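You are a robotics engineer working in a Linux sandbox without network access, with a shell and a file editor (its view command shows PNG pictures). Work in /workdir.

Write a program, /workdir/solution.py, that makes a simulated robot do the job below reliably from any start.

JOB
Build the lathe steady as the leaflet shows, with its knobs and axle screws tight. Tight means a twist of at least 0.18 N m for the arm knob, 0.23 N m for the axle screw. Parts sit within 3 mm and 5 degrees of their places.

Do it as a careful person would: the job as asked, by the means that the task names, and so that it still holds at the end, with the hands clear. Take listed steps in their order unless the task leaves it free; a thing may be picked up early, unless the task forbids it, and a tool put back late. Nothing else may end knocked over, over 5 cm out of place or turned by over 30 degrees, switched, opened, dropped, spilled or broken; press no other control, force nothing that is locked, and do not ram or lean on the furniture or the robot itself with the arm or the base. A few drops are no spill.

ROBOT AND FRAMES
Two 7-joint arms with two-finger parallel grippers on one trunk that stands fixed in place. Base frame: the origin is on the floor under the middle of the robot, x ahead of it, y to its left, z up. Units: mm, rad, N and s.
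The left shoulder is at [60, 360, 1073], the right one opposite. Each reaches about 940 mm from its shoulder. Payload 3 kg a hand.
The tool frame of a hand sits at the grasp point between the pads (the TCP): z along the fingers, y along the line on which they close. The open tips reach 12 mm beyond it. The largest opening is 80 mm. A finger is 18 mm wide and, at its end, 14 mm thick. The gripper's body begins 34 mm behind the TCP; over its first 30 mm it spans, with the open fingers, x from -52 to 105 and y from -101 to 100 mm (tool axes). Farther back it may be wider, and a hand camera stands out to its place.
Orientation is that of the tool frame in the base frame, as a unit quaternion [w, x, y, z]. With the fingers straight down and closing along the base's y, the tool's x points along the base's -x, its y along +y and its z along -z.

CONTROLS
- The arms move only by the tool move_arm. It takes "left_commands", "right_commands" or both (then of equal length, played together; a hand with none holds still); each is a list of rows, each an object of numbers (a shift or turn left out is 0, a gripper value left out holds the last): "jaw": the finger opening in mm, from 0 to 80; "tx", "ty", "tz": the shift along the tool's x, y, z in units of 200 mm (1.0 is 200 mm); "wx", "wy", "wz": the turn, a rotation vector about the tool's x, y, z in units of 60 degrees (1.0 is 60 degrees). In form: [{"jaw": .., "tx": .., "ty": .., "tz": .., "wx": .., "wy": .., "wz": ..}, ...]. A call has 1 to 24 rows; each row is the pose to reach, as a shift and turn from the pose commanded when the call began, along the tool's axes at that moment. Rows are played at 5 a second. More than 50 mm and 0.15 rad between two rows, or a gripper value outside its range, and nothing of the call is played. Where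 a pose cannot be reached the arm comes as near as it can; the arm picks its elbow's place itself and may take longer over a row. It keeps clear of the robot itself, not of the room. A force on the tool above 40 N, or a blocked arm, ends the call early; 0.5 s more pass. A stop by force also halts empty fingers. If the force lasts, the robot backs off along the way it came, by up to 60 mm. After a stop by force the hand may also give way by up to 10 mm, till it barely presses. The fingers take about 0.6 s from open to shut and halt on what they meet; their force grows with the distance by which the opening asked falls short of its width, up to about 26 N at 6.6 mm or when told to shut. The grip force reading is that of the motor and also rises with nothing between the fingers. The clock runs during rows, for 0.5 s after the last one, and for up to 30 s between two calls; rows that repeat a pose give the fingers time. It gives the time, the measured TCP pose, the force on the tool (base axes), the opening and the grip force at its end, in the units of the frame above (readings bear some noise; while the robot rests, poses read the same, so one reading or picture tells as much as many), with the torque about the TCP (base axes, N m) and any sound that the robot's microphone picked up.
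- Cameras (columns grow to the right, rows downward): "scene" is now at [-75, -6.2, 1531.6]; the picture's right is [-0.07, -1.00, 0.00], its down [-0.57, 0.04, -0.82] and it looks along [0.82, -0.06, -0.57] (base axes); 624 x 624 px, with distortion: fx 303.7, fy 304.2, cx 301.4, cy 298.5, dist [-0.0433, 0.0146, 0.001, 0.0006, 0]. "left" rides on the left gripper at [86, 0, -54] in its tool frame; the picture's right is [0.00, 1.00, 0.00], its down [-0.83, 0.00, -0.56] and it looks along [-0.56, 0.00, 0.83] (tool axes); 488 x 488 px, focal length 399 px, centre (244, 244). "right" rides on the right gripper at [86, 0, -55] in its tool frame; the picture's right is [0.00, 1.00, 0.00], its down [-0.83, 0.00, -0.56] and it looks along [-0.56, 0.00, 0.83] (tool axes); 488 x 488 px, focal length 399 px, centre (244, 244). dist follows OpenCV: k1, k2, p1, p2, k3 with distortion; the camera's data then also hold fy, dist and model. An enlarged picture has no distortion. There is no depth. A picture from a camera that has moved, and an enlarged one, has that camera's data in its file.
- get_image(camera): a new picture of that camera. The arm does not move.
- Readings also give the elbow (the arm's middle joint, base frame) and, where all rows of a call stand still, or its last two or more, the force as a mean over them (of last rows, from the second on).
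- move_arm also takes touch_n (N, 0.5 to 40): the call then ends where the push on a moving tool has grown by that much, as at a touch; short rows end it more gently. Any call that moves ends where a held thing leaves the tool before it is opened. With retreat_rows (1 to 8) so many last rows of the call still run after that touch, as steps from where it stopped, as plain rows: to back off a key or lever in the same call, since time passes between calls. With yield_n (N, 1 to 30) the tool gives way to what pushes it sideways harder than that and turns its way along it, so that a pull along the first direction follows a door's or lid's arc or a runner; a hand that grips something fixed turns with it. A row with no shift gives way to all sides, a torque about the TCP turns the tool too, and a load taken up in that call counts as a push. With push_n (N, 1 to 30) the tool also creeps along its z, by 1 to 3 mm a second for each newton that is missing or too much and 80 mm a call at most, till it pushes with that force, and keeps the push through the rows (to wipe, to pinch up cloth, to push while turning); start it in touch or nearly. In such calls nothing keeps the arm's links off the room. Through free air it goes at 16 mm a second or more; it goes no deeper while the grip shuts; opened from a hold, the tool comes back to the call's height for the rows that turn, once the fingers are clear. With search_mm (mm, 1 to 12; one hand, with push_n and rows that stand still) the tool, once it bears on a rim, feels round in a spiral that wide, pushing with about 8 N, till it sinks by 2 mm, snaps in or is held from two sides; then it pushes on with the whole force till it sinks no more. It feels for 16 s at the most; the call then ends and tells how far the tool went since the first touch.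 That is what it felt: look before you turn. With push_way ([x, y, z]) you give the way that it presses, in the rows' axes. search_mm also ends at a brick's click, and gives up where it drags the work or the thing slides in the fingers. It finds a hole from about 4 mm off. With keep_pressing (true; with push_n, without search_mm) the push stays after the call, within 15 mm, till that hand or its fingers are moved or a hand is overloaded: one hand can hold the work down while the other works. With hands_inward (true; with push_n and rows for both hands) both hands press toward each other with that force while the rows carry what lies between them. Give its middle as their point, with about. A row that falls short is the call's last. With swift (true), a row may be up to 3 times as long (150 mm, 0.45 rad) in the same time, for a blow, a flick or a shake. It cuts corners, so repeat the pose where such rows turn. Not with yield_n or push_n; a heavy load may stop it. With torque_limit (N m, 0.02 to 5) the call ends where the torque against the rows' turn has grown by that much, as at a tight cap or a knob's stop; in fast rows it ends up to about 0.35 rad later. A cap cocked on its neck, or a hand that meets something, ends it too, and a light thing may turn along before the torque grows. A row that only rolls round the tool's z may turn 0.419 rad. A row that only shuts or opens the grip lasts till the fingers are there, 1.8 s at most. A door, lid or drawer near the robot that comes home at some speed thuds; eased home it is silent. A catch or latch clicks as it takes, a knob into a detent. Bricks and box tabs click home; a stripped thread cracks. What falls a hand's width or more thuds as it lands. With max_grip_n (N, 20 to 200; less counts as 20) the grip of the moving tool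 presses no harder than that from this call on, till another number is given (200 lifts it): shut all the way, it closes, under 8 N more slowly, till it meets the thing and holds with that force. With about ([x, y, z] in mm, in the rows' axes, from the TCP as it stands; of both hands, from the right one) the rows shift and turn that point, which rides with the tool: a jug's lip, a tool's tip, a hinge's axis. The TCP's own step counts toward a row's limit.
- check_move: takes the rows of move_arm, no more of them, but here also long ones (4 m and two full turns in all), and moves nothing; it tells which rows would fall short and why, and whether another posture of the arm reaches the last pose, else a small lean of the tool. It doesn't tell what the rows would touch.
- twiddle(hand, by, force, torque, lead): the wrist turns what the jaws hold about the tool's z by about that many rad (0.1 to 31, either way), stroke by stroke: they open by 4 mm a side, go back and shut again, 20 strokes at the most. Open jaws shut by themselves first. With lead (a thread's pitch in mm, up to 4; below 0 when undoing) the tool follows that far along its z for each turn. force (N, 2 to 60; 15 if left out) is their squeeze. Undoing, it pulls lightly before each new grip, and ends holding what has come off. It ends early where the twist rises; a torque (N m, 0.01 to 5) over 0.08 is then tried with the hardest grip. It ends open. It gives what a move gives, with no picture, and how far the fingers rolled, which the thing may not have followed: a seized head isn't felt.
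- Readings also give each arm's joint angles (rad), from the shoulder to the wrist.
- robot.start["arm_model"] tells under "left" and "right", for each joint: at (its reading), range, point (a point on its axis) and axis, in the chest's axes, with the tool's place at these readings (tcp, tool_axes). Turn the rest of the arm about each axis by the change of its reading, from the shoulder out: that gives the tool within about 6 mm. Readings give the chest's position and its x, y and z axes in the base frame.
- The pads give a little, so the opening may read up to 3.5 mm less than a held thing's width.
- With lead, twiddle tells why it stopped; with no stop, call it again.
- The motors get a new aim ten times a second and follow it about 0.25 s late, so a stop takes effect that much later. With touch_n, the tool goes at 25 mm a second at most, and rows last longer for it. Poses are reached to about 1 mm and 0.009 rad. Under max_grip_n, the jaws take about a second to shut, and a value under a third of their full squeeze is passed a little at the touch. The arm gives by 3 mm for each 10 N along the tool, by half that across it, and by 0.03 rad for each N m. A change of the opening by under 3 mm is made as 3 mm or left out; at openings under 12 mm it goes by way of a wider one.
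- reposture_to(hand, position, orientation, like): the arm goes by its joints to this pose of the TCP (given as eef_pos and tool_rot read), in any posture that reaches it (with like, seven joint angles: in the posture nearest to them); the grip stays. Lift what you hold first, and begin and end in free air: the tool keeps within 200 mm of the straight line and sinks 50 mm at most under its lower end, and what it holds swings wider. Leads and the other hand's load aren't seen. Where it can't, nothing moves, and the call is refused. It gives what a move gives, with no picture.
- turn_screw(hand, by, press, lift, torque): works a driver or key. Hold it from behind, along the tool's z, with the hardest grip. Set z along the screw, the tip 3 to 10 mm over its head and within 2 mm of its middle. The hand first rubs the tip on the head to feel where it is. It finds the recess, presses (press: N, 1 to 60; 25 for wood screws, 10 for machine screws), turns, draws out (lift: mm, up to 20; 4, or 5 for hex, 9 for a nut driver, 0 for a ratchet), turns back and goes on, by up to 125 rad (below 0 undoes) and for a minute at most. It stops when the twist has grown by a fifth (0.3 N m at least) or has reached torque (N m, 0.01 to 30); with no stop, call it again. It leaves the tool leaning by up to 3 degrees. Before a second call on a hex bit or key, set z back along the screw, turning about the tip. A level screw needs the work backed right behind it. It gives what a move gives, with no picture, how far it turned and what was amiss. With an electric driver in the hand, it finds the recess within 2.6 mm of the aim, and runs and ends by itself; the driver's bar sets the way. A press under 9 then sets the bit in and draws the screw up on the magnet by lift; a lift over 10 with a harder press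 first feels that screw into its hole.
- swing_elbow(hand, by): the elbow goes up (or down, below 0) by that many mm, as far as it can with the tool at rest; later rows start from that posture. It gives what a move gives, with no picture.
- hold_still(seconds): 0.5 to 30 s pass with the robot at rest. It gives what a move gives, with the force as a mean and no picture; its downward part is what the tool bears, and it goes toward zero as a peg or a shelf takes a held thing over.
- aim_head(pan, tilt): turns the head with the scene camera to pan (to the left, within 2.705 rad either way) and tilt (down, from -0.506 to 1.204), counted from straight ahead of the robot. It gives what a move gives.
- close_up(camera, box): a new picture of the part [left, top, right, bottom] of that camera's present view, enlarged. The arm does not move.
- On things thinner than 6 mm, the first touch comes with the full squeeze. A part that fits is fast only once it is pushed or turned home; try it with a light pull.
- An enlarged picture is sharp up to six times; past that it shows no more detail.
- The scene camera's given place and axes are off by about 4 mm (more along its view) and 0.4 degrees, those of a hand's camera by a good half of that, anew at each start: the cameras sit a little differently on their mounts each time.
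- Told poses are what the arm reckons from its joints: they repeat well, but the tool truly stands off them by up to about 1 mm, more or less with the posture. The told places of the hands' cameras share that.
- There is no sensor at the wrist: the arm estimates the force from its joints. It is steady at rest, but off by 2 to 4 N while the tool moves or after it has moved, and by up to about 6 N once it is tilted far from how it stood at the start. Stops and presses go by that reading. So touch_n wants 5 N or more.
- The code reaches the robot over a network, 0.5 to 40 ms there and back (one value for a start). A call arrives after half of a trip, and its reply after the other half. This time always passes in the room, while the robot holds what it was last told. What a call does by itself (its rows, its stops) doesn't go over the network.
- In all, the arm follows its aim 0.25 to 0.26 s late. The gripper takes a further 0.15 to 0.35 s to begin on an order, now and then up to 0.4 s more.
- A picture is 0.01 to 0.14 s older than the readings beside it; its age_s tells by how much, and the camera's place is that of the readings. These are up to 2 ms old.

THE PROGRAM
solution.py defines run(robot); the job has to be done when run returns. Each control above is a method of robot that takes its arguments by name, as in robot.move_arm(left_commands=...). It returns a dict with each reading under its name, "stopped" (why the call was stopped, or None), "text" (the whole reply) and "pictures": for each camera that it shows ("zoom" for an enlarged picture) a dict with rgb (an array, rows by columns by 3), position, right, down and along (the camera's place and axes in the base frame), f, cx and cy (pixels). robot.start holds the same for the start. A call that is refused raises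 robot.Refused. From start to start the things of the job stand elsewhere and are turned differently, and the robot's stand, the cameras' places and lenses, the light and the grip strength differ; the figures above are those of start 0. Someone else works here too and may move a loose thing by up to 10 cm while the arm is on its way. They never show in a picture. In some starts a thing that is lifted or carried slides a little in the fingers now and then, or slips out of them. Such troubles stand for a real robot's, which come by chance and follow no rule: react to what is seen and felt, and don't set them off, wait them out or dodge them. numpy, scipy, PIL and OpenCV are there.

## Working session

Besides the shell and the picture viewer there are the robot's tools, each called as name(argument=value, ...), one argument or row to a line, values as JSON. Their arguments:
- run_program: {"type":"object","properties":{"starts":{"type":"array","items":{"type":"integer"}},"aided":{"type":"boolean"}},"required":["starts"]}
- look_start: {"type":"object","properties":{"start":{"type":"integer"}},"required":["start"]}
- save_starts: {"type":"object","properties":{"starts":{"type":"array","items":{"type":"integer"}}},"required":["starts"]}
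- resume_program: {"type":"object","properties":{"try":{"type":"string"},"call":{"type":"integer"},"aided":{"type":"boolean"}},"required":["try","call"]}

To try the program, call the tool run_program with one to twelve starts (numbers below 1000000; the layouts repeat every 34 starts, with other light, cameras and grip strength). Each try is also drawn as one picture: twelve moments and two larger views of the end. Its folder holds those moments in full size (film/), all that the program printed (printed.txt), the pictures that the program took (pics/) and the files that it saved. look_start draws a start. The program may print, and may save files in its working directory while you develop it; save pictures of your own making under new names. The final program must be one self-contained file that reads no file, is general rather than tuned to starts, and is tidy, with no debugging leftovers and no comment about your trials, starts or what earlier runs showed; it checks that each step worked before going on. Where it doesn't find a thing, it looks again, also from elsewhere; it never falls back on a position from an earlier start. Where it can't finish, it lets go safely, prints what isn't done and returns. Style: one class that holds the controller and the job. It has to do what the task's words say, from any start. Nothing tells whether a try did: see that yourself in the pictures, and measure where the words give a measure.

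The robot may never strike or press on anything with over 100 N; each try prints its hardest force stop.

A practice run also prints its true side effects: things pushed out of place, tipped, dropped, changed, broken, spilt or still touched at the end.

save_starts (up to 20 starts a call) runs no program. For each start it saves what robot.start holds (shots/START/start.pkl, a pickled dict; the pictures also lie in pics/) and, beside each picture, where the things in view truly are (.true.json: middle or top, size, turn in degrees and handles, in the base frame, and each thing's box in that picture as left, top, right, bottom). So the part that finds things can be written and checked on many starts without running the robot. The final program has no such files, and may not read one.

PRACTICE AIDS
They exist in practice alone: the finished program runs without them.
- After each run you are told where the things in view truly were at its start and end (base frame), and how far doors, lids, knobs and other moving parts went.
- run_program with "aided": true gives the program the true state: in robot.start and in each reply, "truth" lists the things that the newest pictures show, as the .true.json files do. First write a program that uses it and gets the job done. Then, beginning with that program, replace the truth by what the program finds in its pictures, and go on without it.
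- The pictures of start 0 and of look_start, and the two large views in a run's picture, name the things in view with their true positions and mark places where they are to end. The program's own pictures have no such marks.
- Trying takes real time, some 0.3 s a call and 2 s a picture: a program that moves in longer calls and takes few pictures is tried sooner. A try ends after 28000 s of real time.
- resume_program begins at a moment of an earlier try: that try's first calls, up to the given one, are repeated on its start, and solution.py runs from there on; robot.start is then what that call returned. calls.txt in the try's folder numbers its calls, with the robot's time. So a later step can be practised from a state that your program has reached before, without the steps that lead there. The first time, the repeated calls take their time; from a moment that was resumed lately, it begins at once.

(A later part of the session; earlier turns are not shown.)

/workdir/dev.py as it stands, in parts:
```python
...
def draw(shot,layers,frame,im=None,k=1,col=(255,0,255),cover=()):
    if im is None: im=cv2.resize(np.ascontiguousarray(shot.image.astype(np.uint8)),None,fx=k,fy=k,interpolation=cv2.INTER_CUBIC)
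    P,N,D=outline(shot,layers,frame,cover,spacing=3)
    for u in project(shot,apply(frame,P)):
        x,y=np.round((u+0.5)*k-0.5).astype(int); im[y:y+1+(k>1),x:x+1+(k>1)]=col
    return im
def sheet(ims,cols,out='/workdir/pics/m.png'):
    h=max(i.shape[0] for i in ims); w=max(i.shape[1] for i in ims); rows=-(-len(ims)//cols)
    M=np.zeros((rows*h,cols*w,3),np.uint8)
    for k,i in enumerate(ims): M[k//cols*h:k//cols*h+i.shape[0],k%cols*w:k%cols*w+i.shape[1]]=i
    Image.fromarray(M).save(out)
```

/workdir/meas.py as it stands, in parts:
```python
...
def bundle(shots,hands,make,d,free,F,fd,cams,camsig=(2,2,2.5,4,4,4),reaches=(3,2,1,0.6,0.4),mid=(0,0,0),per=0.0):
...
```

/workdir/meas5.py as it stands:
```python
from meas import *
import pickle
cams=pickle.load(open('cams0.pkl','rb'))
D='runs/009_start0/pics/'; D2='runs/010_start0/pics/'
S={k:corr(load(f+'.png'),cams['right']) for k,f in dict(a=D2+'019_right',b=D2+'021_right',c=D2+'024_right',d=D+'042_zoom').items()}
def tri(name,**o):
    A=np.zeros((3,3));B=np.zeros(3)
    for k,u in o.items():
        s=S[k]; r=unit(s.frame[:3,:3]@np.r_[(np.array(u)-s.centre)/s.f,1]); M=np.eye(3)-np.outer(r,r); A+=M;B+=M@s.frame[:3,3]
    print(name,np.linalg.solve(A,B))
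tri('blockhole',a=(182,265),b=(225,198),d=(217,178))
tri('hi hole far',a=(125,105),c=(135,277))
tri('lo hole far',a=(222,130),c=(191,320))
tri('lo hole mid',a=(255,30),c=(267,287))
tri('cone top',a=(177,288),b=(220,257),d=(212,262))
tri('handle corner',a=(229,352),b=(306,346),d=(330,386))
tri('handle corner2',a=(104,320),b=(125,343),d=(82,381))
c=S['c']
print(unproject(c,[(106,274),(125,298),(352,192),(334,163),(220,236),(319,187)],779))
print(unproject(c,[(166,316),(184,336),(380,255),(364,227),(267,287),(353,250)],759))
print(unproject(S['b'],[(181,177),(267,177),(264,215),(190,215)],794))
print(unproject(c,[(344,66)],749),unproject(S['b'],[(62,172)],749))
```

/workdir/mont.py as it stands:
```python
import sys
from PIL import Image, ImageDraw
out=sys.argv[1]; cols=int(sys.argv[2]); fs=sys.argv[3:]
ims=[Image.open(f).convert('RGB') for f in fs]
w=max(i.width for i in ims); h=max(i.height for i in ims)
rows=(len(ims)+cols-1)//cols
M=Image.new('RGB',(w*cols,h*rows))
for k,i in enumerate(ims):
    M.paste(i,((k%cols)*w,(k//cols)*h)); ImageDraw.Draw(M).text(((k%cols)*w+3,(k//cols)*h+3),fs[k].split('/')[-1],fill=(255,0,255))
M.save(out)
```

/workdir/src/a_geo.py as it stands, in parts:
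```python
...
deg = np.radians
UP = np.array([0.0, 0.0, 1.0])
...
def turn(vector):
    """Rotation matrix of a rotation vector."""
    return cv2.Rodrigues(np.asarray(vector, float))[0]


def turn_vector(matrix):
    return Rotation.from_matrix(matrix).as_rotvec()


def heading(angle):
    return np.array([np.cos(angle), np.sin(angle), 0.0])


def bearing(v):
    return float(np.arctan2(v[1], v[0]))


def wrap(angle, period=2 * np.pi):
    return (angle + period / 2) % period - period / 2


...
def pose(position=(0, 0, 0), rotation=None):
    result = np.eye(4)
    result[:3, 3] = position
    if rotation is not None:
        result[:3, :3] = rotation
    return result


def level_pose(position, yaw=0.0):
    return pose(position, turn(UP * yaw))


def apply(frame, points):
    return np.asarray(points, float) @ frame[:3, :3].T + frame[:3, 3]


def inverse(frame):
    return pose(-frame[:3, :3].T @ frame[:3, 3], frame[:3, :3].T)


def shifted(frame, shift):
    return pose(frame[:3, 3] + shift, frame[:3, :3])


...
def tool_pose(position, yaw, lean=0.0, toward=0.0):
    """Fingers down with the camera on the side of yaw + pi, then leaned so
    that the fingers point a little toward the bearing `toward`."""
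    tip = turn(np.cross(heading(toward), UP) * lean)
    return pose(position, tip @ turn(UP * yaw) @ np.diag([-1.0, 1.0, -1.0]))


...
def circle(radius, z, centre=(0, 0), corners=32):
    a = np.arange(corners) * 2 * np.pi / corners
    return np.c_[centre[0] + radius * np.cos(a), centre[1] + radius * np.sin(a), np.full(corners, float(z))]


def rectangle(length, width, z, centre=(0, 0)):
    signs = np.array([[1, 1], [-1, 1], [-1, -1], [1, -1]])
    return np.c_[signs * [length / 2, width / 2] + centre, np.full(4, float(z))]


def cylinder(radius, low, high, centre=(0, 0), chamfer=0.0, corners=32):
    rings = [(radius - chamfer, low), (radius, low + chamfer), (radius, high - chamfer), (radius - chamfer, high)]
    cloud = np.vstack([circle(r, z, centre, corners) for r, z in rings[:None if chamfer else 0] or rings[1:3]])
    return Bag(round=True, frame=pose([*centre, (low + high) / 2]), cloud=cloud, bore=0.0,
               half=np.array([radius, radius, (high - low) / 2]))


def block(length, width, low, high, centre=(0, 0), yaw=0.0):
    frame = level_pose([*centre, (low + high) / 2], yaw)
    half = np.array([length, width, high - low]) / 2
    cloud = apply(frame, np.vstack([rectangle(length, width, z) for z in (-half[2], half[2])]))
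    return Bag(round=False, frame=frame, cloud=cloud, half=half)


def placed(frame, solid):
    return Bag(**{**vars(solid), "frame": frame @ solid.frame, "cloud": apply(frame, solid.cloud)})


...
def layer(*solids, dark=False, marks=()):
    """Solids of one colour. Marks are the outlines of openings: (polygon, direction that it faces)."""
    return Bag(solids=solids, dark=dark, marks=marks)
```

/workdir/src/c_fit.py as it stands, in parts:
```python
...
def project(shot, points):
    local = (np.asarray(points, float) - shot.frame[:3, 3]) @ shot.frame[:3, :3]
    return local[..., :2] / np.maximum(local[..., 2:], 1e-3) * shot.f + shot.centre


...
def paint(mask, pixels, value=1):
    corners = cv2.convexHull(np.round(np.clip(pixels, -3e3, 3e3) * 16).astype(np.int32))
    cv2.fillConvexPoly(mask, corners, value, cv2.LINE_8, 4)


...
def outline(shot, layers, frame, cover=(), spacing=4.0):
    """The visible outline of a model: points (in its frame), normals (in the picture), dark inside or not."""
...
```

```bash
cd /workdir && cat >> meas5.py <<'E'
shots=[S[k] for k in 'abcd']
def racks(d):
    hi=layer(block(d['l'],d['w1'],0,d['h1'],(0,d['y1'])),marks=[(circle(d['r1'],d['h1'],(x*d['p'],d['y1'])),UP) for x in (-1,0,1)])
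    lo=layer(block(d['l'],d['w2'],0,d['h2']),marks=[(circle(d['r2'],d['h2'],(x*d['p'],0)),UP) for x in (-1,0,1)])
    bl=layer(block(d['b'],d['b'],0,d['bh'],(d['bx'],d['by'])),marks=[(circle(d['br'],d['bh'],(d['bx'],d['by'])),UP)])
    return [hi,lo,bl]
d=dict(l=160,w1=22,h1=28,y1=-64,r1=3.5,p=65,w2=26,h2=10,r2=5.3,b=40,bh=44,bx=162,by=1,br=3.8)
d,G,_,ss=bundle(shots,['r']*4,racks,d,list(d),level_pose([703.5,-342,749]),[3,3,1,0,0,.01],{'r':np.zeros(6)},camsig=[.001]*6,reaches=(4,3,2,1,.5),per=0.5)
ims=[draw(s,racks(d),G) for s in ss[:3]]
def rbar(l,w,lo,hi,c):
    pts=np.vstack([block(*np.array([l,w])-2*k[:2],lo+k[2],hi-k[2]).cloud for k in (np.array([0,c,c]),np.array([c,0,c]),np.array([c,c,0]),np.ones(3)*c*0.42)])
    return Bag(cloud=pts)
def key(d):
    return [layer(cylinder(d['r'],d['z0'],d['z1']),dark=True),layer(Bag(cloud=np.vstack([circle(d['r1'],d['z1']),circle(d['r2'],d['z2'])])),rbar(d['l'],d['w'],d['z2'],d['z3'],d['c']))]
d=dict(r=2.7,z0=-20,z1=0,r1=4,r2=7,z2=20,z3=38,l=80,w=18,c=3)
d,G,_,ss=bundle([ss[i] for i in (0,1,3)],['r']*3,key,d,[k for k in d if k not in('z0','z1')],level_pose([863,-341,827],np.pi/2),[3,3,3,.05,.05,.1],{'r':np.zeros(6)},camsig=[.001]*6,reaches=(5,4,3,2,1,.5),per=0.3)
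ims+=[draw(s,key(d),G) for s in ss]
sheet(ims,3)
E
python3 meas5.py | tail -4
```

```text
{'l': 160.19, 'w1': 24.24, 'h1': 27.6, 'y1': -62.92, 'r1': 3.27, 'p': 64.9, 'w2': 24.25, 'h2': 11.72, 'r2': 5.48, 'b': 39.98, 'bh': 41.9, 'bx': 161.91, 'by': 2.13, 'br': 3.4}
 pose [ 703.45 -342.65  748.92] axis [ 0. -0.  1.] yaw -0.01 {'r': array([-0.,  0., -0., -0., -0., -0.])} rms 0.22
{'r': 2.32, 'z0': -20.0, 'z1': 0.0, 'r1': 4.16, 'r2': 7.89, 'z2': 15.94, 'z3': 37.73, 'l': 75.42, 'w': 19.78, 'c': 2.97}
 pose [ 860.35 -341.88  827.19] axis [ 0.01 -0.02  1.  ] yaw 90.07 {'r': array([ 0., -0., -0.,  0.,  0., -0.])} rms 0.2
```

View /workdir/pics/m.png

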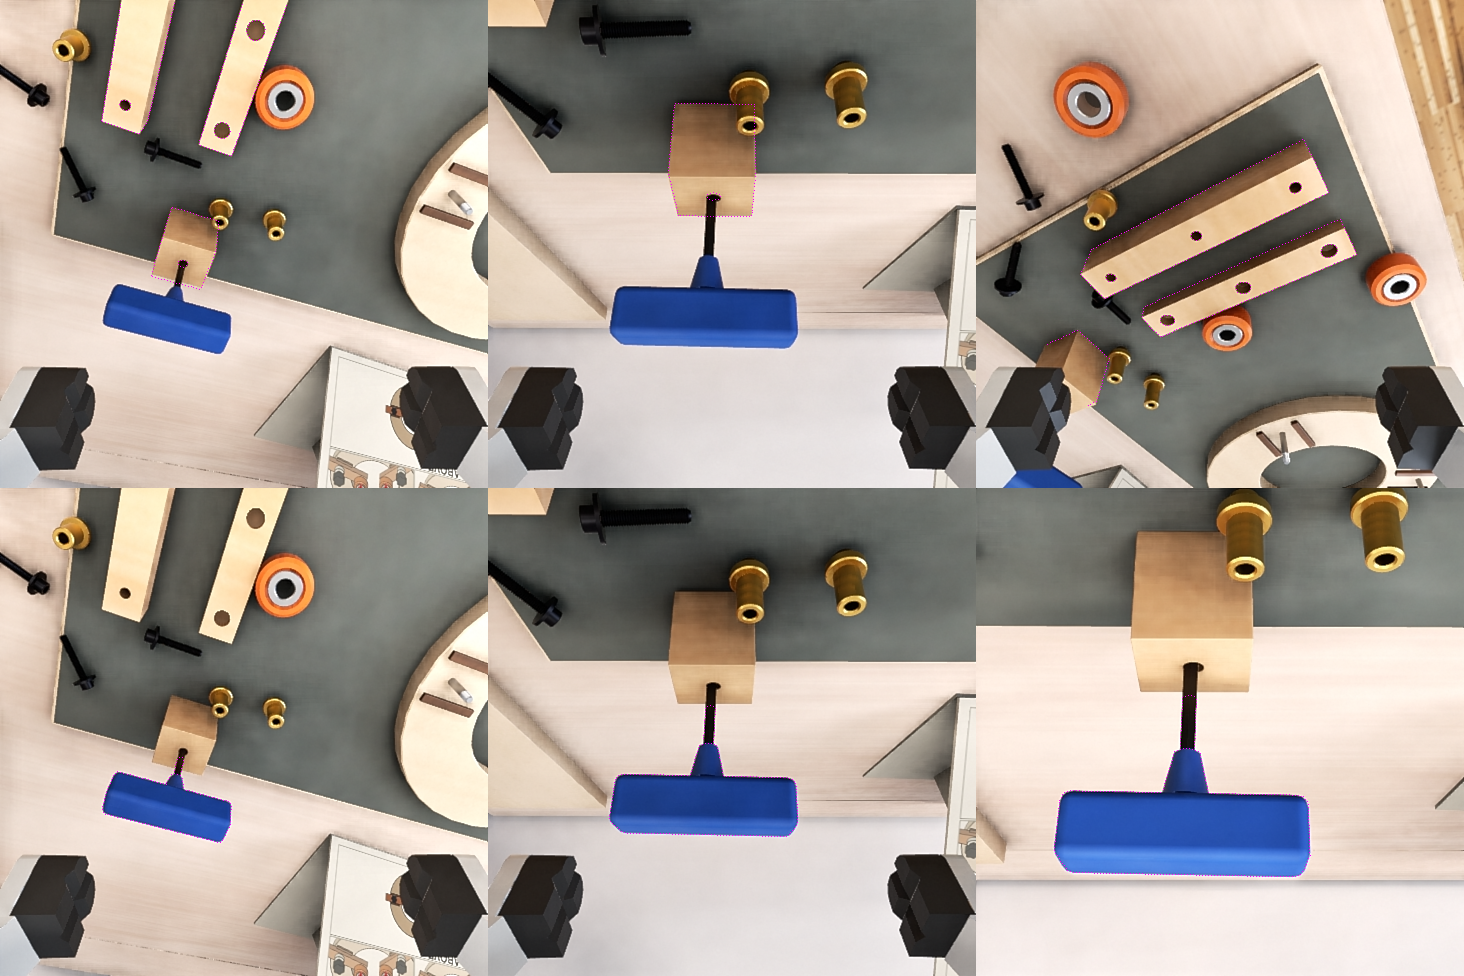

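```bash
cd /workdir
cat > src/b_models.py <<'E'
# ---------------------------------------------------------------- the parts

RING_TOP, STUD_TOP, STUD_RADIUS, SLOT, HOLE = 18.0, 46.0, 104.0, 17.0, -45.0
STUDS = deg([0, 120, 240])


def hollow(solid, bore):
    return Bag(**{**vars(solid), "bore": bore})


def rounded(length, width, low, high, radius):
    cuts = np.array([[0, 1, 1], [1, 0, 1], [1, 1, 0], [0.42, 0.42, 0.42]]) * radius
    cloud = np.vstack([block(length - 2 * x, width - 2 * y, low + z, high - z).cloud for x, y, z in cuts])
    return Bag(**{**vars(block(length, width, low, high)), "cloud": cloud})


def cone(narrow, wide, low, high):
    return Bag(**{**vars(cylinder(wide, low, high)), "cloud": np.vstack([circle(narrow, low), circle(wide, high)])})


def opening(radius, z, centre=(0, 0), facing=UP):
    return circle(radius, z, centre), facing


def model(*layers, height):
    return Bag(layers=layers, solids=[solid for part in layers for solid in part.solids],
               height=height, middle=UP * height / 2)


MODELS = {
    "ring": model(
        layer(hollow(cylinder(125, 0, RING_TOP), 66), block(60, 140, 0, RING_TOP, (-120, 0))),
        layer(*[block(44, 6.5, RING_TOP, RING_TOP + 3.6, (heading(a) * 96.6 + heading(a + np.pi / 2) * side)[:2], a)
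                for a in STUDS for side in (-18, 18)], dark=True),
        layer(*[cylinder(3, RING_TOP, STUD_TOP, heading(a)[:2] * STUD_RADIUS, 0.8) for a in STUDS],
              *[cylinder(4, RING_TOP, RING_TOP + 16, (-134, y), 0.9) for y in (-40, 40)]),
        height=36),
    "foot": model(
        layer(block(120, 28, 0, 30), marks=[opening(4.3, z, (x, 0), UP * np.sign(z - 1))
                                            for x in (-40, 40) for z in (0, 30)]),
        height=30),
    "arm": model(
        layer(block(118, 28, 0, 12), marks=[opening(5.3, 12, (HOLE, 0)), (rectangle(23, 6.9, 12, (SLOT, 0)), UP)]),
        height=12),
    "washer": model(
        layer(cylinder(13, 0, 9, chamfer=0.5), marks=[opening(3.4, 8.6), opening(3.4, 0.4, facing=-UP)]),
        height=9),
    "knob": model(
        layer(cylinder(7, 0, 9, chamfer=0.5)),
        layer(cylinder(12.7, 9, 22, chamfer=1),
              *[cylinder(4.4, 9, 22, heading(a)[:2] * 11.4, 1, 16) for a in deg(np.arange(0, 360, 60))], dark=True),
        height=22),
    "axle": model(
        layer(cylinder(5, 0, 6, chamfer=0.5), cylinder(9, 6, 11, chamfer=0.6), cylinder(6, 11, 30, chamfer=0.6),
              marks=[opening(3.1, 29.2)]),
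        height=30),
    "wheel": model(
        layer(cylinder(19, 0.4, 17.6, chamfer=2, corners=28),
              marks=[opening(6.25, 17.5), opening(6.25, 0.5, facing=-UP)]),
        height=18),
    "screw": model(
        layer(cylinder(2.85, 0, 35.5, chamfer=0.9), cylinder(8.9, 35.5, 36.8), cylinder(4.8, 36.8, 42, chamfer=0.4),
              dark=True),
        height=42),
    "key": model(
        layer(cylinder(2.5, 0, 62), dark=True),
        layer(cone(4.1, 7.9, 62, 78), rounded(75.5, 19.8, 78, 100, 3)),
        height=100),
}


E
cat > xb.py <<'E'
LOG=open('log.txt','w')
np.set_printoptions(precision=2,suppress=True,linewidth=200)
def log(*a): print(*a,file=LOG,flush=True)
CAMS={'left': np.array([-1.51, -0.08, -1.71,  1.97, -0.72,  6.74]), 'right': np.array([-1.35, -3.6 ,  2.42, -6.03,  1.82,  1.2 ])}
def desc(F):
    return 'p%s ax%s yaw%.1f'%(F[:3,3],F[:3,2].round(3),np.degrees(bearing(F[:3,0])))
class X:
    def __init__(s,robot): s.robot=robot; s.r=robot.start; s.n=0
    def call(s,name,**k):
        r=getattr(s.robot,name)(**k); s.n+=1
        if 'left_eef_pos' in r: s.r=r
        s.last=r
        return r
    def tool(s,h):
        w,x,y,z=s.r[h+'_tool_rot']; return pose(s.r[h+'_eef_pos'],Rotation.from_quat([x,y,z,w]).as_matrix())
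    def show(s,h,tag=''):
        r=s.r; log(s.n,tag,'t',r['t'],desc(s.tool(h)),'F',r[h+'_wrist_force'],'T',r[h+'_ft_torque'],'w',r[h+'_gripper_width'],r[h+'_grasp_force'],r['stopped'] or '',[l for l in r['text'].split('\n') if not l.startswith(('t:','left_','right_','chest','head')) and 'joints allow' not in l and 'truth' not in l] or '')
    def rows(s,h,T,jaw=None,step=45,hold=0):
        A=s.tool(h); D=inverse(A)@T; w=turn_vector(D[:3,:3]); dp=D[:3,3]
        n=int(max(1,np.ceil(np.linalg.norm(dp)/step),np.ceil(np.linalg.norm(w)/0.14)))
        rows=[]
        for i in list(range(1,n+1))+[n]*hold:
            row=dict(zip(('tx','ty','tz','wx','wy','wz'),map(float,np.r_[dp/200,w/(np.pi/3)]*i/n)))
            if jaw is not None: row['jaw']=float(jaw)
            rows.append(row)
        return rows
    def move(s,h,T=None,jaw=None,step=45,hold=0,d=None,**k):
        if T is None: T=s.tool(h)
        if d is not None: T=shifted(T,np.array(d,float))
        while True:
            rows=s.rows(h,T,jaw,step,hold); r=s.call('move_arm',**{h+'_commands':rows[:24]},**k)
            if len(rows)<=24 or r['stopped']: return r
    def exact(s,h,T,tol=0.3):
        for i in range(4):
            s.move(h,T); D=inverse(s.tool(h))@T
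            if np.linalg.norm(D[:3,3])<tol: break
        log('  exact',i,D[:3,3],np.degrees(turn_vector(D[:3,:3])))
    def jaw(s,h,j,**k): return s.call('move_arm',**{h+'_commands':[{'jaw':float(j)}]*2},**k)
    def shot(s,h,box=None):
        r=s.call('close_up',camera=h,box=box) if box else s.call('get_image',camera=h)
        p=r['pictures']['zoom' if box else h]; rgb=np.asarray(p['rgb']); U,_,V=np.linalg.svd(np.c_[p['right'],p['down'],p['along']]); c=CAMS[h]
        t=Bag(frame=pose(p['position'],U@V)@pose(c[:3],turn(c[3:]/1000)),f=p['f'],centre=np.array([p['cx'],p['cy']])-0.5,image=rgb.astype(np.float32),size=np.array(rgb.shape[1::-1]),free=np.ones(rgb.shape[:2],np.uint8))
        w=s.r[h+'_gripper_width']/2; T=s.tool(h)
        for sg in (1,-1): paint(t.free,project(t,apply(T,block(20,16,-34,13,(0,sg*(w+7))).cloud)),0)
        return t
    def fit(s,shot,kind,F,doubt,reach=3,cover=(),save=True):
        m=MODELS[kind]; r=fit([shot],m.layers,F,doubt,reach,cover,m.middle); log('  fit',kind,desc(r.pose),'match %.2f'%r.match,r.seen)
        im=shot.image.astype(np.uint8); P,_,_=outline(shot,m.layers,r.pose,cover,3)
        for u in project(shot,apply(r.pose,P)): im[int(u[1]+.5),int(u[0]+.5)]=(255,0,255)
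        cv2.imwrite('f%03d_%s.png'%(s.n,kind),im[...,::-1])
        return r.pose
    def pick(s,h,kind,F,yaw,zg,opening,off=(0,0),grip=None,lift=60):
        """look, then vertical grasp; zg = TCP height in part frame"""
        T=tool_pose(apply(F,[*off,zg]),yaw)
        s.move(h,shifted(s.tool(h),UP*max(0,880-s.tool(h)[2,3])))
        s.move(h,shifted(T,UP*(880-T[2,3])),jaw=opening); s.move(h,T,d=[0,0,60]); sh=s.shot(h)
        F=s.fit(sh,kind,F,[4,4,0.7,0,0,.1 if kind in('arm','foot','knob') else 0],6)
        if kind in('arm','foot'): yaw=yaw+wrap(bearing(F[:3,0])-yaw,np.pi)
        if kind=='knob': yaw=yaw+wrap(bearing(F[:3,0])-yaw,np.pi/3)
        T=tool_pose(apply(F,[*off,zg]),yaw); s.move(h,T,d=[0,0,10]); s.exact(h,T,0.5); s.jaw(h,0,**(grip or {})); s.show(h,'grip')
        G=inverse(s.tool(h))@F; s.move(h,d=[0,0,lift]); log('  predicted',desc(G))
        G=inverse(s.tool(h))@s.fit(s.shot(h),kind,s.tool(h)@G,[1,1,1,.03,.03,.03],2); log('  in hand  ',desc(G)); return G
E
cat > exp.py <<'E'
def run(robot):
    s=X(robot); h='left'
    ring=level_pose([755,-63,749],-np.pi/2)
    def put(kind,G,seat,z0,**k):
        nonlocal ring
        T=ring@seat@inverse(G); s.move(h,shifted(s.tool(h),UP*(890-s.tool(h)[2,3]))); s.move(h,shifted(T,UP*(890-T[2,3]))); s.move(h,T,d=[0,0,z0+25])
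        ring=s.fit(s.shot(h),'ring',ring,[3,3,1,0,0,.03],4,[placed(s.tool(h)@G,b) for b in MODELS[kind].solids])
        T=ring@seat@inverse(G); s.move(h,T,d=[0,0,z0+6]); s.exact(h,shifted(T,UP*(z0+2))); s.show(h,'above')
        s.move(h,T,d=[0,0,-3],step=3,touch_n=8); s.show(h,'down'); log('  short by',s.tool(h)[:3,3]-T[:3,3]); s.shot(h)
    # near stud's ring to check reach
    G=s.pick(h,'foot',level_pose([804,264,749],deg(-91)),deg(-91),21,50)
    put('foot',G,level_pose([-134,0,18],np.pi/2),16)
    s.jaw(h,45); s.show(h,'open'); s.move(h,d=[0,0,70]); s.shot(h)
    G=s.pick(h,'arm',level_pose([695,275,749],deg(90)),deg(-90),13,48,off=(-10,0))
    put('arm',G,level_pose(heading(STUDS[2])*87+UP*18,STUDS[2]),28)
    s.jaw(h,45); s.show(h,'open'); s.move(h,d=[0,0,70]); s.shot(h)
E
cat > mk.sh <<'E'
cat src/a_geo.py src/b_models.py src/c_fit.py xb.py ${1:-exp.py} > solution.py
E
sh mk.sh; python3 -c "import solution" ; rm -f log.txt; grep -n "arm\b" runs/009_start0/printed.txt | head -3
```

```text
(no output)
```

```bash
cd /workdir && sed -i "s/level_pose(\[695,275,749\],deg(90)),deg(-90),13,48,off=(-10,0))/level_pose([695,275,749],deg(-90)),deg(90),16.7,48)/" exp.py && sh mk.sh && cat > last.sh <<'E'
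d=$(ls -d runs/* | sort | tail -1); echo $d; cat $d/log.txt | cut -c1-${1:-420}
E
```

```text
(no output)
```

run_program(
  starts=[0],
  aided=true,
)

```text
start 0: the program ran to its end; ended at 49 s after 52 calls; force stops 2, the hardest at 53 N; side effects: none; picture: runs/011_start0/film.png
truly, at the start (base frame, mm): steady ring middle [755.0, -50.0, 772.0], turned -90.0 degrees; steady foot middle [804.0, 264.0, 764.0], turned 89.0 degrees; slotted arm middle [629.0, 373.0, 752.0], turned 88.0 degrees; clamp washer middle [592.0, 214.0, 750.0], turned 93.0 degrees; brass axle middle [751.0, -444.0, 764.0], turned -178.0 degrees; steady wheel middle [608.0, -292.0, 758.0], turned 27.0 degrees; slotted arm middle [695.0, 275.0, 755.0], turned -90.0 degrees; clamp washer middle [900.0, 260.0, 753.0], turned -52.0 degrees; brass axle middle [831.0, -323.0, 764.0], turned 82.0 degrees; steady wheel middle [719.0, -496.0, 749.0], turned 165.0 degrees; slotted arm middle [755.0, 275.0, 755.0], turned -90.0 degrees; clamp washer middle [811.0, 132.0, 753.0], turned -50.0 degrees; brass axle middle [826.0, -280.0, 764.0], turned -69.0 degrees; steady wheel middle [736.0, -310.0, 758.0], turned -134.0 degrees; arm knob middle [882.0, 332.0, 760.0], turned -11.0 degrees; axle screw middle [790.0, -481.0, 746.0], turned 155.0 degrees
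truly, at the end (base frame, mm): steady ring middle [755.0, -50.0, 772.0], turned -90.0 degrees; steady foot middle [761.0, 155.0, 763.0], turned -169.0 degrees; slotted arm middle [629.0, 373.0, 752.0], turned 88.0 degrees; clamp washer middle [592.0, 214.0, 750.0], turned 93.0 degrees; brass axle middle [751.0, -444.0, 764.0], turned -178.0 degrees; steady wheel middle [608.0, -292.0, 758.0], turned 27.0 degrees; slotted arm middle [681.0, -20.0, 773.0], turned 150.0 degrees; clamp washer middle [900.0, 260.0, 753.0], turned -52.0 degrees; brass axle middle [831.0, -323.0, 764.0], turned 82.0 degrees; steady wheel middle [719.0, -496.0, 749.0], turned 165.0 degrees; slotted arm middle [755.0, 275.0, 755.0], turned -90.0 degrees; clamp washer middle [811.0, 132.0, 753.0], turned -50.0 degrees; brass axle middle [826.0, -280.0, 764.0], turned -69.0 degrees; steady wheel middle [736.0, -310.0, 758.0], turned -134.0 degrees; axle screw middle [790.0, -481.0, 746.0], turned 155.0 degrees; arm knob middle [852.0, 269.0, 760.0], turned -2.0 degrees
```

```bash
cd /workdir && sh last.sh
```

```text
runs/011_start0
  fit foot p[803.54 263.6  748.19] ax[-0.  0.  1.] yaw-91.1 match 0.99 308
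  exact 3 [-0.38 -6.1  12.35] [ 2.51 -0.43  0.18]
10 grip t 10.4 p[809.  263.6 781.3] ax[ 0.04  0.01 -1.  ] yaw89.2 F [1.8, 2.0, 3.7] T [-0.44, 0.1, 0.02] w 27.5 26.0  ['stops so far: 2, the hardest at 53 N']
  predicted p[-0.32 -6.62 32.89] ax[ 0.01  0.04 -1.  ] yaw-179.7
  fit foot p[803.39 263.66 807.  ] ax[-0. -0.  1.] yaw-90.7 match 0.30 274
  in hand   p[-0.41 -6.14 33.12] ax[ 0.01  0.03 -1.  ] yaw179.7
  fit ring p[753.35 -64.7  748.15] ax[ 0. -0.  1.] yaw-90.1 match 0.88 252
  exact 3 [ 0.06 -1.16 -0.88] [-0.16  0.    0.26]
21 above t 19.8 p[753.4  75.6 816.6] ax[-0.01  0.03 -1.  ] yaw179.9 F [-0.8, 0.3, -0.3] T [-0.06, -0.08, 0.03] w 27.5 26.1  ['stops so far: 2, the hardest at 53 N']
22 down t 21.1 p[753.9  75.  815.3] ax[-0.01  0.03 -1.  ] yaw179.9 F [0.1, 0.5, 0.2] T [-0.02, 0.05, 0.05] w 27.5 26.0 stopped in row 4 (left hand): the force on the tool changed by as much as was asked; the commanded pose now lies on the row's line, as far along as the tool got ['stops so far: 2, the hardest at 53 N', "stopped in row 4 (left hand): the force on the tool changed by as much as was asked; the commanded
  short by [ 0.56  0.58 15.85]
24 open t 22.2 p[753.9  75.1 815.2] ax[-0.01  0.03 -1.  ] yaw179.9 F [0.3, 0.4, -0.2] T [-0.04, 0.03, 0.03] w 44.6 0.2  ['stops so far: 2, the hardest at 53 N']
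  fit arm p[695.09 272.94 747.94] ax[0. 0. 1.] yaw-90.0 match 0.96 313
  exact 3 [-0.64  0.51 -0.15] [-0.41 -0.41 -0.33]
36 grip t 33.4 p[694.9 272.3 764.4] ax[ 0.   -0.01 -1.  ] yaw-90.3 F [0.7, 0.7, -0.6] T [-0.17, 0.14, 0.01] w 27.3 26.0  ['stops so far: 2, the hardest at 53 N']
  predicted p[-0.76 -0.16 16.45] ax[ 0.01 -0.   -1.  ] yaw-0.3
  fit arm p[694.87 272.93 807.94] ax[0.   0.01 1.  ] yaw-90.2 match 0.94 254
  in hand   p[-0.35 -0.34 16.66] ax[ 0. -0. -1.] yaw-0.1
  fit ring p[753.95 -64.01 748.02] ax[ 0. -0.  1.] yaw-90.2 match 0.59 372
  exact 3 [-0.18 -1.09 -0.58] [ 0.13 -0.1  -0.21]
47 above t 43.5 p[679.1 -18.7 812.1] ax[-0.  0. -1.] yaw149.5 F [0.7, 0.5, -0.4] T [-0.29, 0.05, 0.08] w 27.3 26.0  ['stops so far: 2, the hardest at 53 N']
48 down t 46.2 p[678.9 -19.8 783.2] ax[-0. -0. -1.] yaw150.0 F [-0.2, 2.6, 5.3] T [-0.36, 0.02, 0.14] w 27.3 26.3  ['stops so far: 2, the hardest at 53 N']
  short by [ 0.2  -0.07  0.52]
50 open t 48.0 p[678.8 -19.7 783.1] ax[-0. -0. -1.] yaw150.0 F [0.0, -0.1, 0.3] T [-0.17, 0.04, 0.13] w 45.4 0.1  ['stops so far: 2, the hardest at 53 N']
```

```bash
cd /workdir && ls runs/011_start0 runs/011_start0/pics | tr '\n' ' '; python3 mont.py pics/m.png 3 runs/011_start0/f0*_*.png
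```

```text
runs/011_start0: calls.txt f004_foot.png f012_foot.png f016_ring.png f030_arm.png f038_arm.png f042_ring.png film film.png log.txt pics printed.txt solution.py  runs/011_start0/pics: 000_left.json 000_left.png 000_right.json 000_right.png 000_scene.json 000_scene.png 004_left.json 004_left.png 014_left.json 014_left.png 018_left.json 018_left.png 026_left.json 026_left.png 030_left.json 030_left.png 035_left.json 035_left.png 044_left.json 044_left.png 049_left.json 049_left.png 057_left.json 057_left.png 060_left.json 060_left.png 
```

View /workdir/pics/m.png

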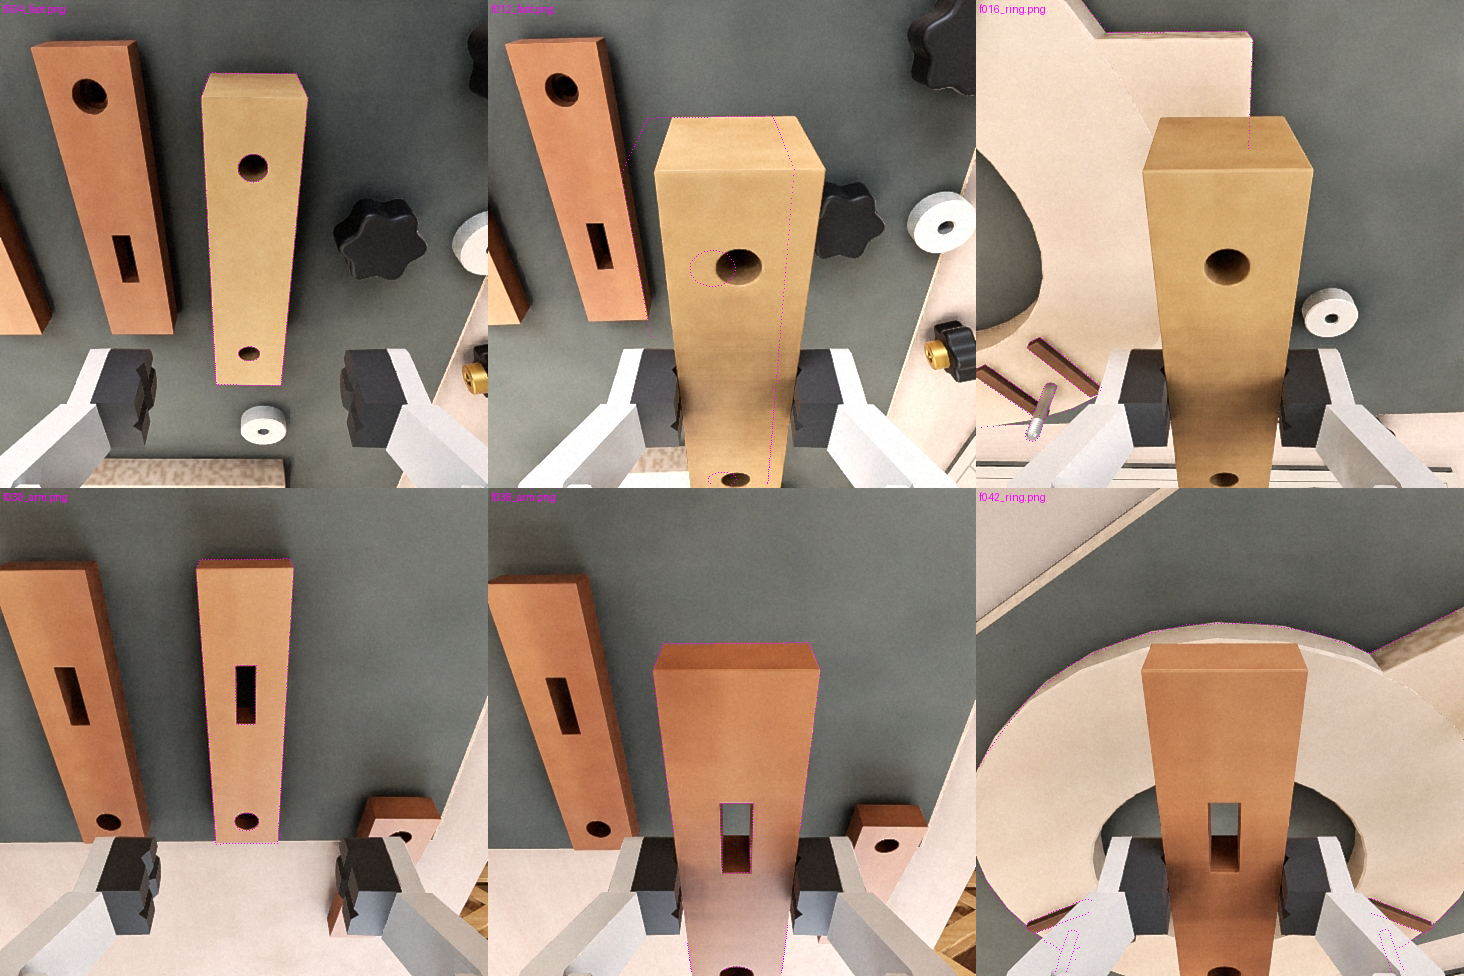

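```bash
cd /workdir && python3 - <<'E'
s=open('xb.py').read()
s=s.replace("G=inverse(s.tool(h))@F; s.move","G=inverse(s.tool(h))@F; G[1,3]=0; s.move")
s+='''    def put(s,h,kind,G,seat,z0,touch=8,over=3):
        T=s.ring@seat@inverse(G); s.move(h,shifted(s.tool(h),UP*(890-s.tool(h)[2,3]))); s.move(h,shifted(T,UP*(890-T[2,3]))); s.move(h,T,d=[0,0,z0+25])
        s.ring=s.fit(s.shot(h),'ring',s.ring,[3,3,1,0,0,.03],4,[placed(s.tool(h)@G,b) for b in MODELS[kind].solids]+s.cover)
        T=s.ring@seat@inverse(G); s.move(h,T,d=[0,0,z0+6]); s.exact(h,shifted(T,UP*(z0+2))); s.show(h,'above'); s.shot(h)
        s.move(h,T,d=[0,0,-over],step=3,touch_n=touch); s.show(h,'down'); log('  short by',s.tool(h)[:3,3]-T[:3,3]); s.shot(h); return T
    def around(s,h,G,seat,yaw):
        """seat turned about its z so that the tool has this yaw"""
        T=s.ring@seat@inverse(G); return seat@level_pose([0,0,0],wrap(yaw-bearing(-T[:3,0])))
'''
s=s.replace("s.n=0\n","s.n=0; s.cover=[]\n",1)
s=s.replace("if not l.startswith(('t:',","if not l.startswith(('stops so','stopped in','t:',")
open('xb.py','w').write(s)
E
cat > exp.py <<'E'
def run(robot):
    s=X(robot); h='left'
    s.ring=level_pose([754,-64,748],-np.pi/2)
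    armseat=level_pose(heading(STUDS[2])*87+UP*18,STUDS[2])
    s.cover=[placed(s.ring@armseat,b) for b in MODELS['arm'].solids]
    G=s.pick(h,'foot',level_pose([760,154,748],deg(11)),deg(11),21,46)
    s.put(h,'foot',G,level_pose([-134,0,18],np.pi/2),16)
    s.move(h,hold=3,push_n=15); s.show(h,'push')
    s.jaw(h,45); s.show(h,'open'); s.move(h,d=[0,0,70]); s.shot(h)
    s.cover+=[placed(s.ring@level_pose([-134,0,18],np.pi/2),b) for b in MODELS['foot'].solids]
    G=s.pick(h,'washer',level_pose([811,132,748]),deg(-17),13.5,40)
    seat=s.around(h,G,level_pose(heading(STUDS[2])*104+UP*30),deg(-30))
    s.put(h,'washer',G,seat,16)
    s.jaw(h,40); s.show(h,'open'); s.move(h,d=[0,0,70]); s.shot(h)
    G=s.pick(h,'knob',level_pose([851,269,748],deg(-2)),deg(-2),19,42)
    seat=s.around(h,G,level_pose(heading(STUDS[2])*104+UP*39),deg(-30))
    s.put(h,'knob',G,seat,7)
E
sh mk.sh; tail -3 runs/011_start0/calls.txt | cut -c1-200
```

```text
50 48.0 s move_arm
51 49.0 s move_arm
52 49.0 s get_image
```

resume_program(
  try="011_start0",
  call=52,
  aided=true,
)

```text
start 0: the program ran to its end; ended at 109 s after 76 calls; force stops 3, the hardest at 53 N; side effects: steady knob1 is still touched; picture: runs/012_start0/film.png
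truly, at the start (base frame, mm): steady ring middle [755.0, -50.0, 772.0], turned -90.0 degrees; steady foot middle [804.0, 264.0, 764.0], turned 89.0 degrees; slotted arm middle [629.0, 373.0, 752.0], turned 88.0 degrees; clamp washer middle [592.0, 214.0, 750.0], turned 93.0 degrees; brass axle middle [751.0, -444.0, 764.0], turned -178.0 degrees; steady wheel middle [608.0, -292.0, 758.0], turned 27.0 degrees; slotted arm middle [695.0, 275.0, 755.0], turned -90.0 degrees; clamp washer middle [900.0, 260.0, 753.0], turned -52.0 degrees; brass axle middle [831.0, -323.0, 764.0], turned 82.0 degrees; steady wheel middle [719.0, -496.0, 749.0], turned 165.0 degrees; slotted arm middle [755.0, 275.0, 755.0], turned -90.0 degrees; clamp washer middle [811.0, 132.0, 753.0], turned -50.0 degrees; brass axle middle [826.0, -280.0, 764.0], turned -69.0 degrees; steady wheel middle [736.0, -310.0, 758.0], turned -134.0 degrees; arm knob middle [882.0, 332.0, 760.0], turned -11.0 degrees; axle screw middle [790.0, -481.0, 746.0], turned 155.0 degrees
truly, at the end (base frame, mm): steady ring middle [756.0, -51.0, 772.0], turned -90.0 degrees; steady foot middle [754.0, 38.0, 782.0], turned -177.0 degrees; slotted arm middle [629.0, 373.0, 752.0], turned 88.0 degrees; clamp washer middle [592.0, 214.0, 750.0], turned 93.0 degrees; brass axle middle [751.0, -444.0, 764.0], turned -178.0 degrees; steady wheel middle [608.0, -292.0, 758.0], turned 27.0 degrees; slotted arm middle [681.0, -21.0, 773.0], turned 150.0 degrees; brass axle middle [831.0, -323.0, 764.0], turned 82.0 degrees; steady wheel middle [719.0, -496.0, 749.0], turned 165.0 degrees; slotted arm middle [755.0, 275.0, 755.0], turned -90.0 degrees; clamp washer middle [811.0, 132.0, 753.0], turned -50.0 degrees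; brass axle middle [826.0, -280.0, 764.0], turned -69.0 degrees; steady wheel middle [736.0, -310.0, 758.0], turned -134.0 degrees; axle screw middle [790.0, -481.0, 746.0], turned 155.0 degrees; arm knob middle [665.0, -11.0, 805.0], turned -30.0 degrees; axle screw middle [841.0, -434.0, 755.0], turned -86.0 degrees
```

```bash
cd /workdir && sh last.sh
```

```text
runs/012_start0
  fit foot p[759.55 152.76 748.14] ax[-0. -0.  1.] yaw10.7 match 0.44 309
  exact 3 [0.41 0.24 0.06] [-0.11 -0.01  0.1 ]
10 grip t 58.2 p[759.7 153.  768.8] ax[ 0. -0. -1.] yaw-169.6 F [-0.4, 0.9, -1.3] T [-0.19, -0.11, 0.0] w 29.7 25.9  
  predicted p[ 0.19  0.   20.66] ax[ 0. -0. -1.] yaw179.8
  fit foot p[759.88 151.25 808.54] ax[0.   0.02 1.  ] yaw10.1 match 0.54 192
  in hand   p[-0.05 -1.48 20.06] ax[-0.01  0.02 -1.  ] yaw-179.7
  fit ring p[753.8  -64.68 748.47] ax[ 0. -0.  1.] yaw-90.0 match 0.81 252
  exact 1 [-0.05  0.07  0.24] [-0.17 -0.04  0.27]
19 above t 64.3 p[753.7  70.3 804.8] ax[ 0.    0.02 -1.  ] yaw-179.4 F [0.2, 0.9, -1.2] T [-0.15, 0.03, 0.11] w 29.7 26.2  
21 down t 65.6 p[753.9  70.3 803.1] ax[ 0.    0.02 -1.  ] yaw-179.4 F [0.6, 1.2, 0.0] T [-0.14, 0.06, 0.12] w 29.7 25.6 stopped in row 4 (left hand): the force on the tool changed by as much as was asked; the commanded pose now lies on the row's line, as far along as the tool got 
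  short by [ 0.15 -0.07 16.54]
23 push t 66.9 p[754.4  70.  803. ] ax[ 0.01  0.02 -1.  ] yaw-179.5 F [-3.0, 1.8, 14.0] T [-0.13, 0.18, 0.11] w 29.7 26.1  
24 open t 69.0 p[754.3  70.1 803.1] ax[ 0.01  0.02 -1.  ] yaw-179.5 F [0.5, 0.8, 0.2] T [-0.13, 0.06, 0.11] w 44.8 0.1  
  fit washer p[809.31 130.96 748.18] ax[-0.  0.  1.] yaw0.0 match 0.99 90
  exact 3 [ 3.95 -0.74 12.31] [-2.22  0.68 -0.14]
36 grip t 78.4 p[813.4 130.7 773.7] ax[ 0.   -0.04 -1.  ] yaw162.9 F [-1.0, 5.0, 38.5] T [-2.51, 0.6, -0.1] w 0.0 20.5  
  predicted p[ 4.41  0.   25.47] ax[-0.02 -0.04 -1.  ] yaw162.9
  fit washer p[801.83 129.75 781.3 ] ax[ 0.01 -0.08  1.  ] yaw0.2 match 0.13 60
  in hand   p[ 4.23 -0.65 25.35] ax[-0.02 -0.04 -1.  ] yaw162.9
  fit ring p[753.67 -63.98 747.24] ax[ 0. -0.  1.] yaw-90.1 match 0.79 591
  exact 3 [-0.24  0.83  0.06] [ 0.32 -0.02  0.18]
47 above t 86.4 p[667.2 -12.8 820.7] ax[-0.   -0.04 -1.  ] yaw150.1 F [0.3, 0.0, -0.2] T [-0.18, 0.14, 0.08] w 0.0 20.7  
49 down t 88.6 p[668.2 -12.1 807.6] ax[-0.   -0.05 -1.  ] yaw149.6 F [0.0, 0.5, 0.1] T [-0.16, -0.03, 0.0] w 0.0 20.3 stopped in row 8 (left hand): the force on the tool changed by as much as was asked; the commanded pose now lies on the row's line, as far along as the tool got 
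  short by [0.37 0.1  4.98]
51 open t 89.9 p[668.1 -12.1 807.6] ax[-0.   -0.05 -1.  ] yaw149.6 F [0.1, 0.5, 0.0] T [-0.16, -0.04, -0.01] w 40.0 0.0  
  fit knob p[850.92 267.39 746.91] ax[ 0. -0.  1.] yaw-2.0 match 0.76 90
  exact 2 [-0.22 -0.1  -0.21] [0.01 0.46 0.05]
62 grip t 99.1 p[850.8 267.4 765.9] ax[ 0.01 -0.   -1.  ] yaw178.1 F [0.1, -0.5, 0.0] T [-0.23, 0.05, 0.07] w 27.3 26.2  
  predicted p[ 0.03  0.   18.99] ax[-0.01  0.   -1.  ] yaw-179.9
  fit knob p[850.15 266.15 807.24] ax[-0.    0.01  1.  ] yaw-2.2 match 0.83 86
  in hand   p[-0.28 -1.14 17.86] ax[-0.    0.01 -1.  ] yaw-179.7
  fit ring p[753.76 -64.4  748.44] ax[ 0. -0.  1.] yaw-90.3 match 0.61 374
  exact 3 [-1.08  0.12 -0.5 ] [ 0.41  0.07 -0.35]
73 above t 108.0 p[663.2 -10.5 813.8] ax[ 0.01  0.01 -1.  ] yaw149.5 F [0.9, 0.0, -0.1] T [-0.03, 0.13, 0.08] w 27.3 26.0  
75 down t 109.4 p[664.  -11.1 810.4] ax[ 0.01  0.01 -1.  ] yaw149.9 F [-0.4, 0.4, 0.0] T [-0.16, 0.06, 0.2] w 27.3 25.8 stopped in row 4 (left hand): the force on the tool changed by as much as was asked; the commanded pose now lies on the row's line, as far along as the tool got 
  short by [-0.18 -0.15  5.09]
```

```bash
cd /workdir && ls runs/012_start0/pics/*.png | tr '\n' ' '; python3 mont.py pics/m.png 3 runs/012_start0/f0{04,38,56,64}_*.png $(ls runs/012_start0/pics/*left.png | tail -2)
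```

```text
runs/012_start0/pics/061_left.png runs/012_start0/pics/066_left.png runs/012_start0/pics/075_left.png runs/012_start0/pics/079_left.png runs/012_start0/pics/084_left.png runs/012_start0/pics/086_left.png runs/012_start0/pics/091_left.png runs/012_start0/pics/095_left.png runs/012_start0/pics/104_left.png runs/012_start0/pics/109_left.png runs/012_start0/pics/116_left.png runs/012_start0/pics/118_left.png runs/012_start0/pics/122_left.png runs/012_start0/pics/126_left.png runs/012_start0/pics/134_left.png runs/012_start0/pics/139_left.png runs/012_start0/pics/145_left.png runs/012_start0/pics/148_left.png Traceback (most recent call last):
  File "/workdir/mont.py", line 4, in <module>
    ims=[Image.open(f).convert('RGB') for f in fs]
         ~~~~~~~~~~^^^
    fp = builtins.open(filename, "rb")
FileNotFoundError: [Errno 2] No such file or directory: 'runs/012_start0/f056_*.png'
```

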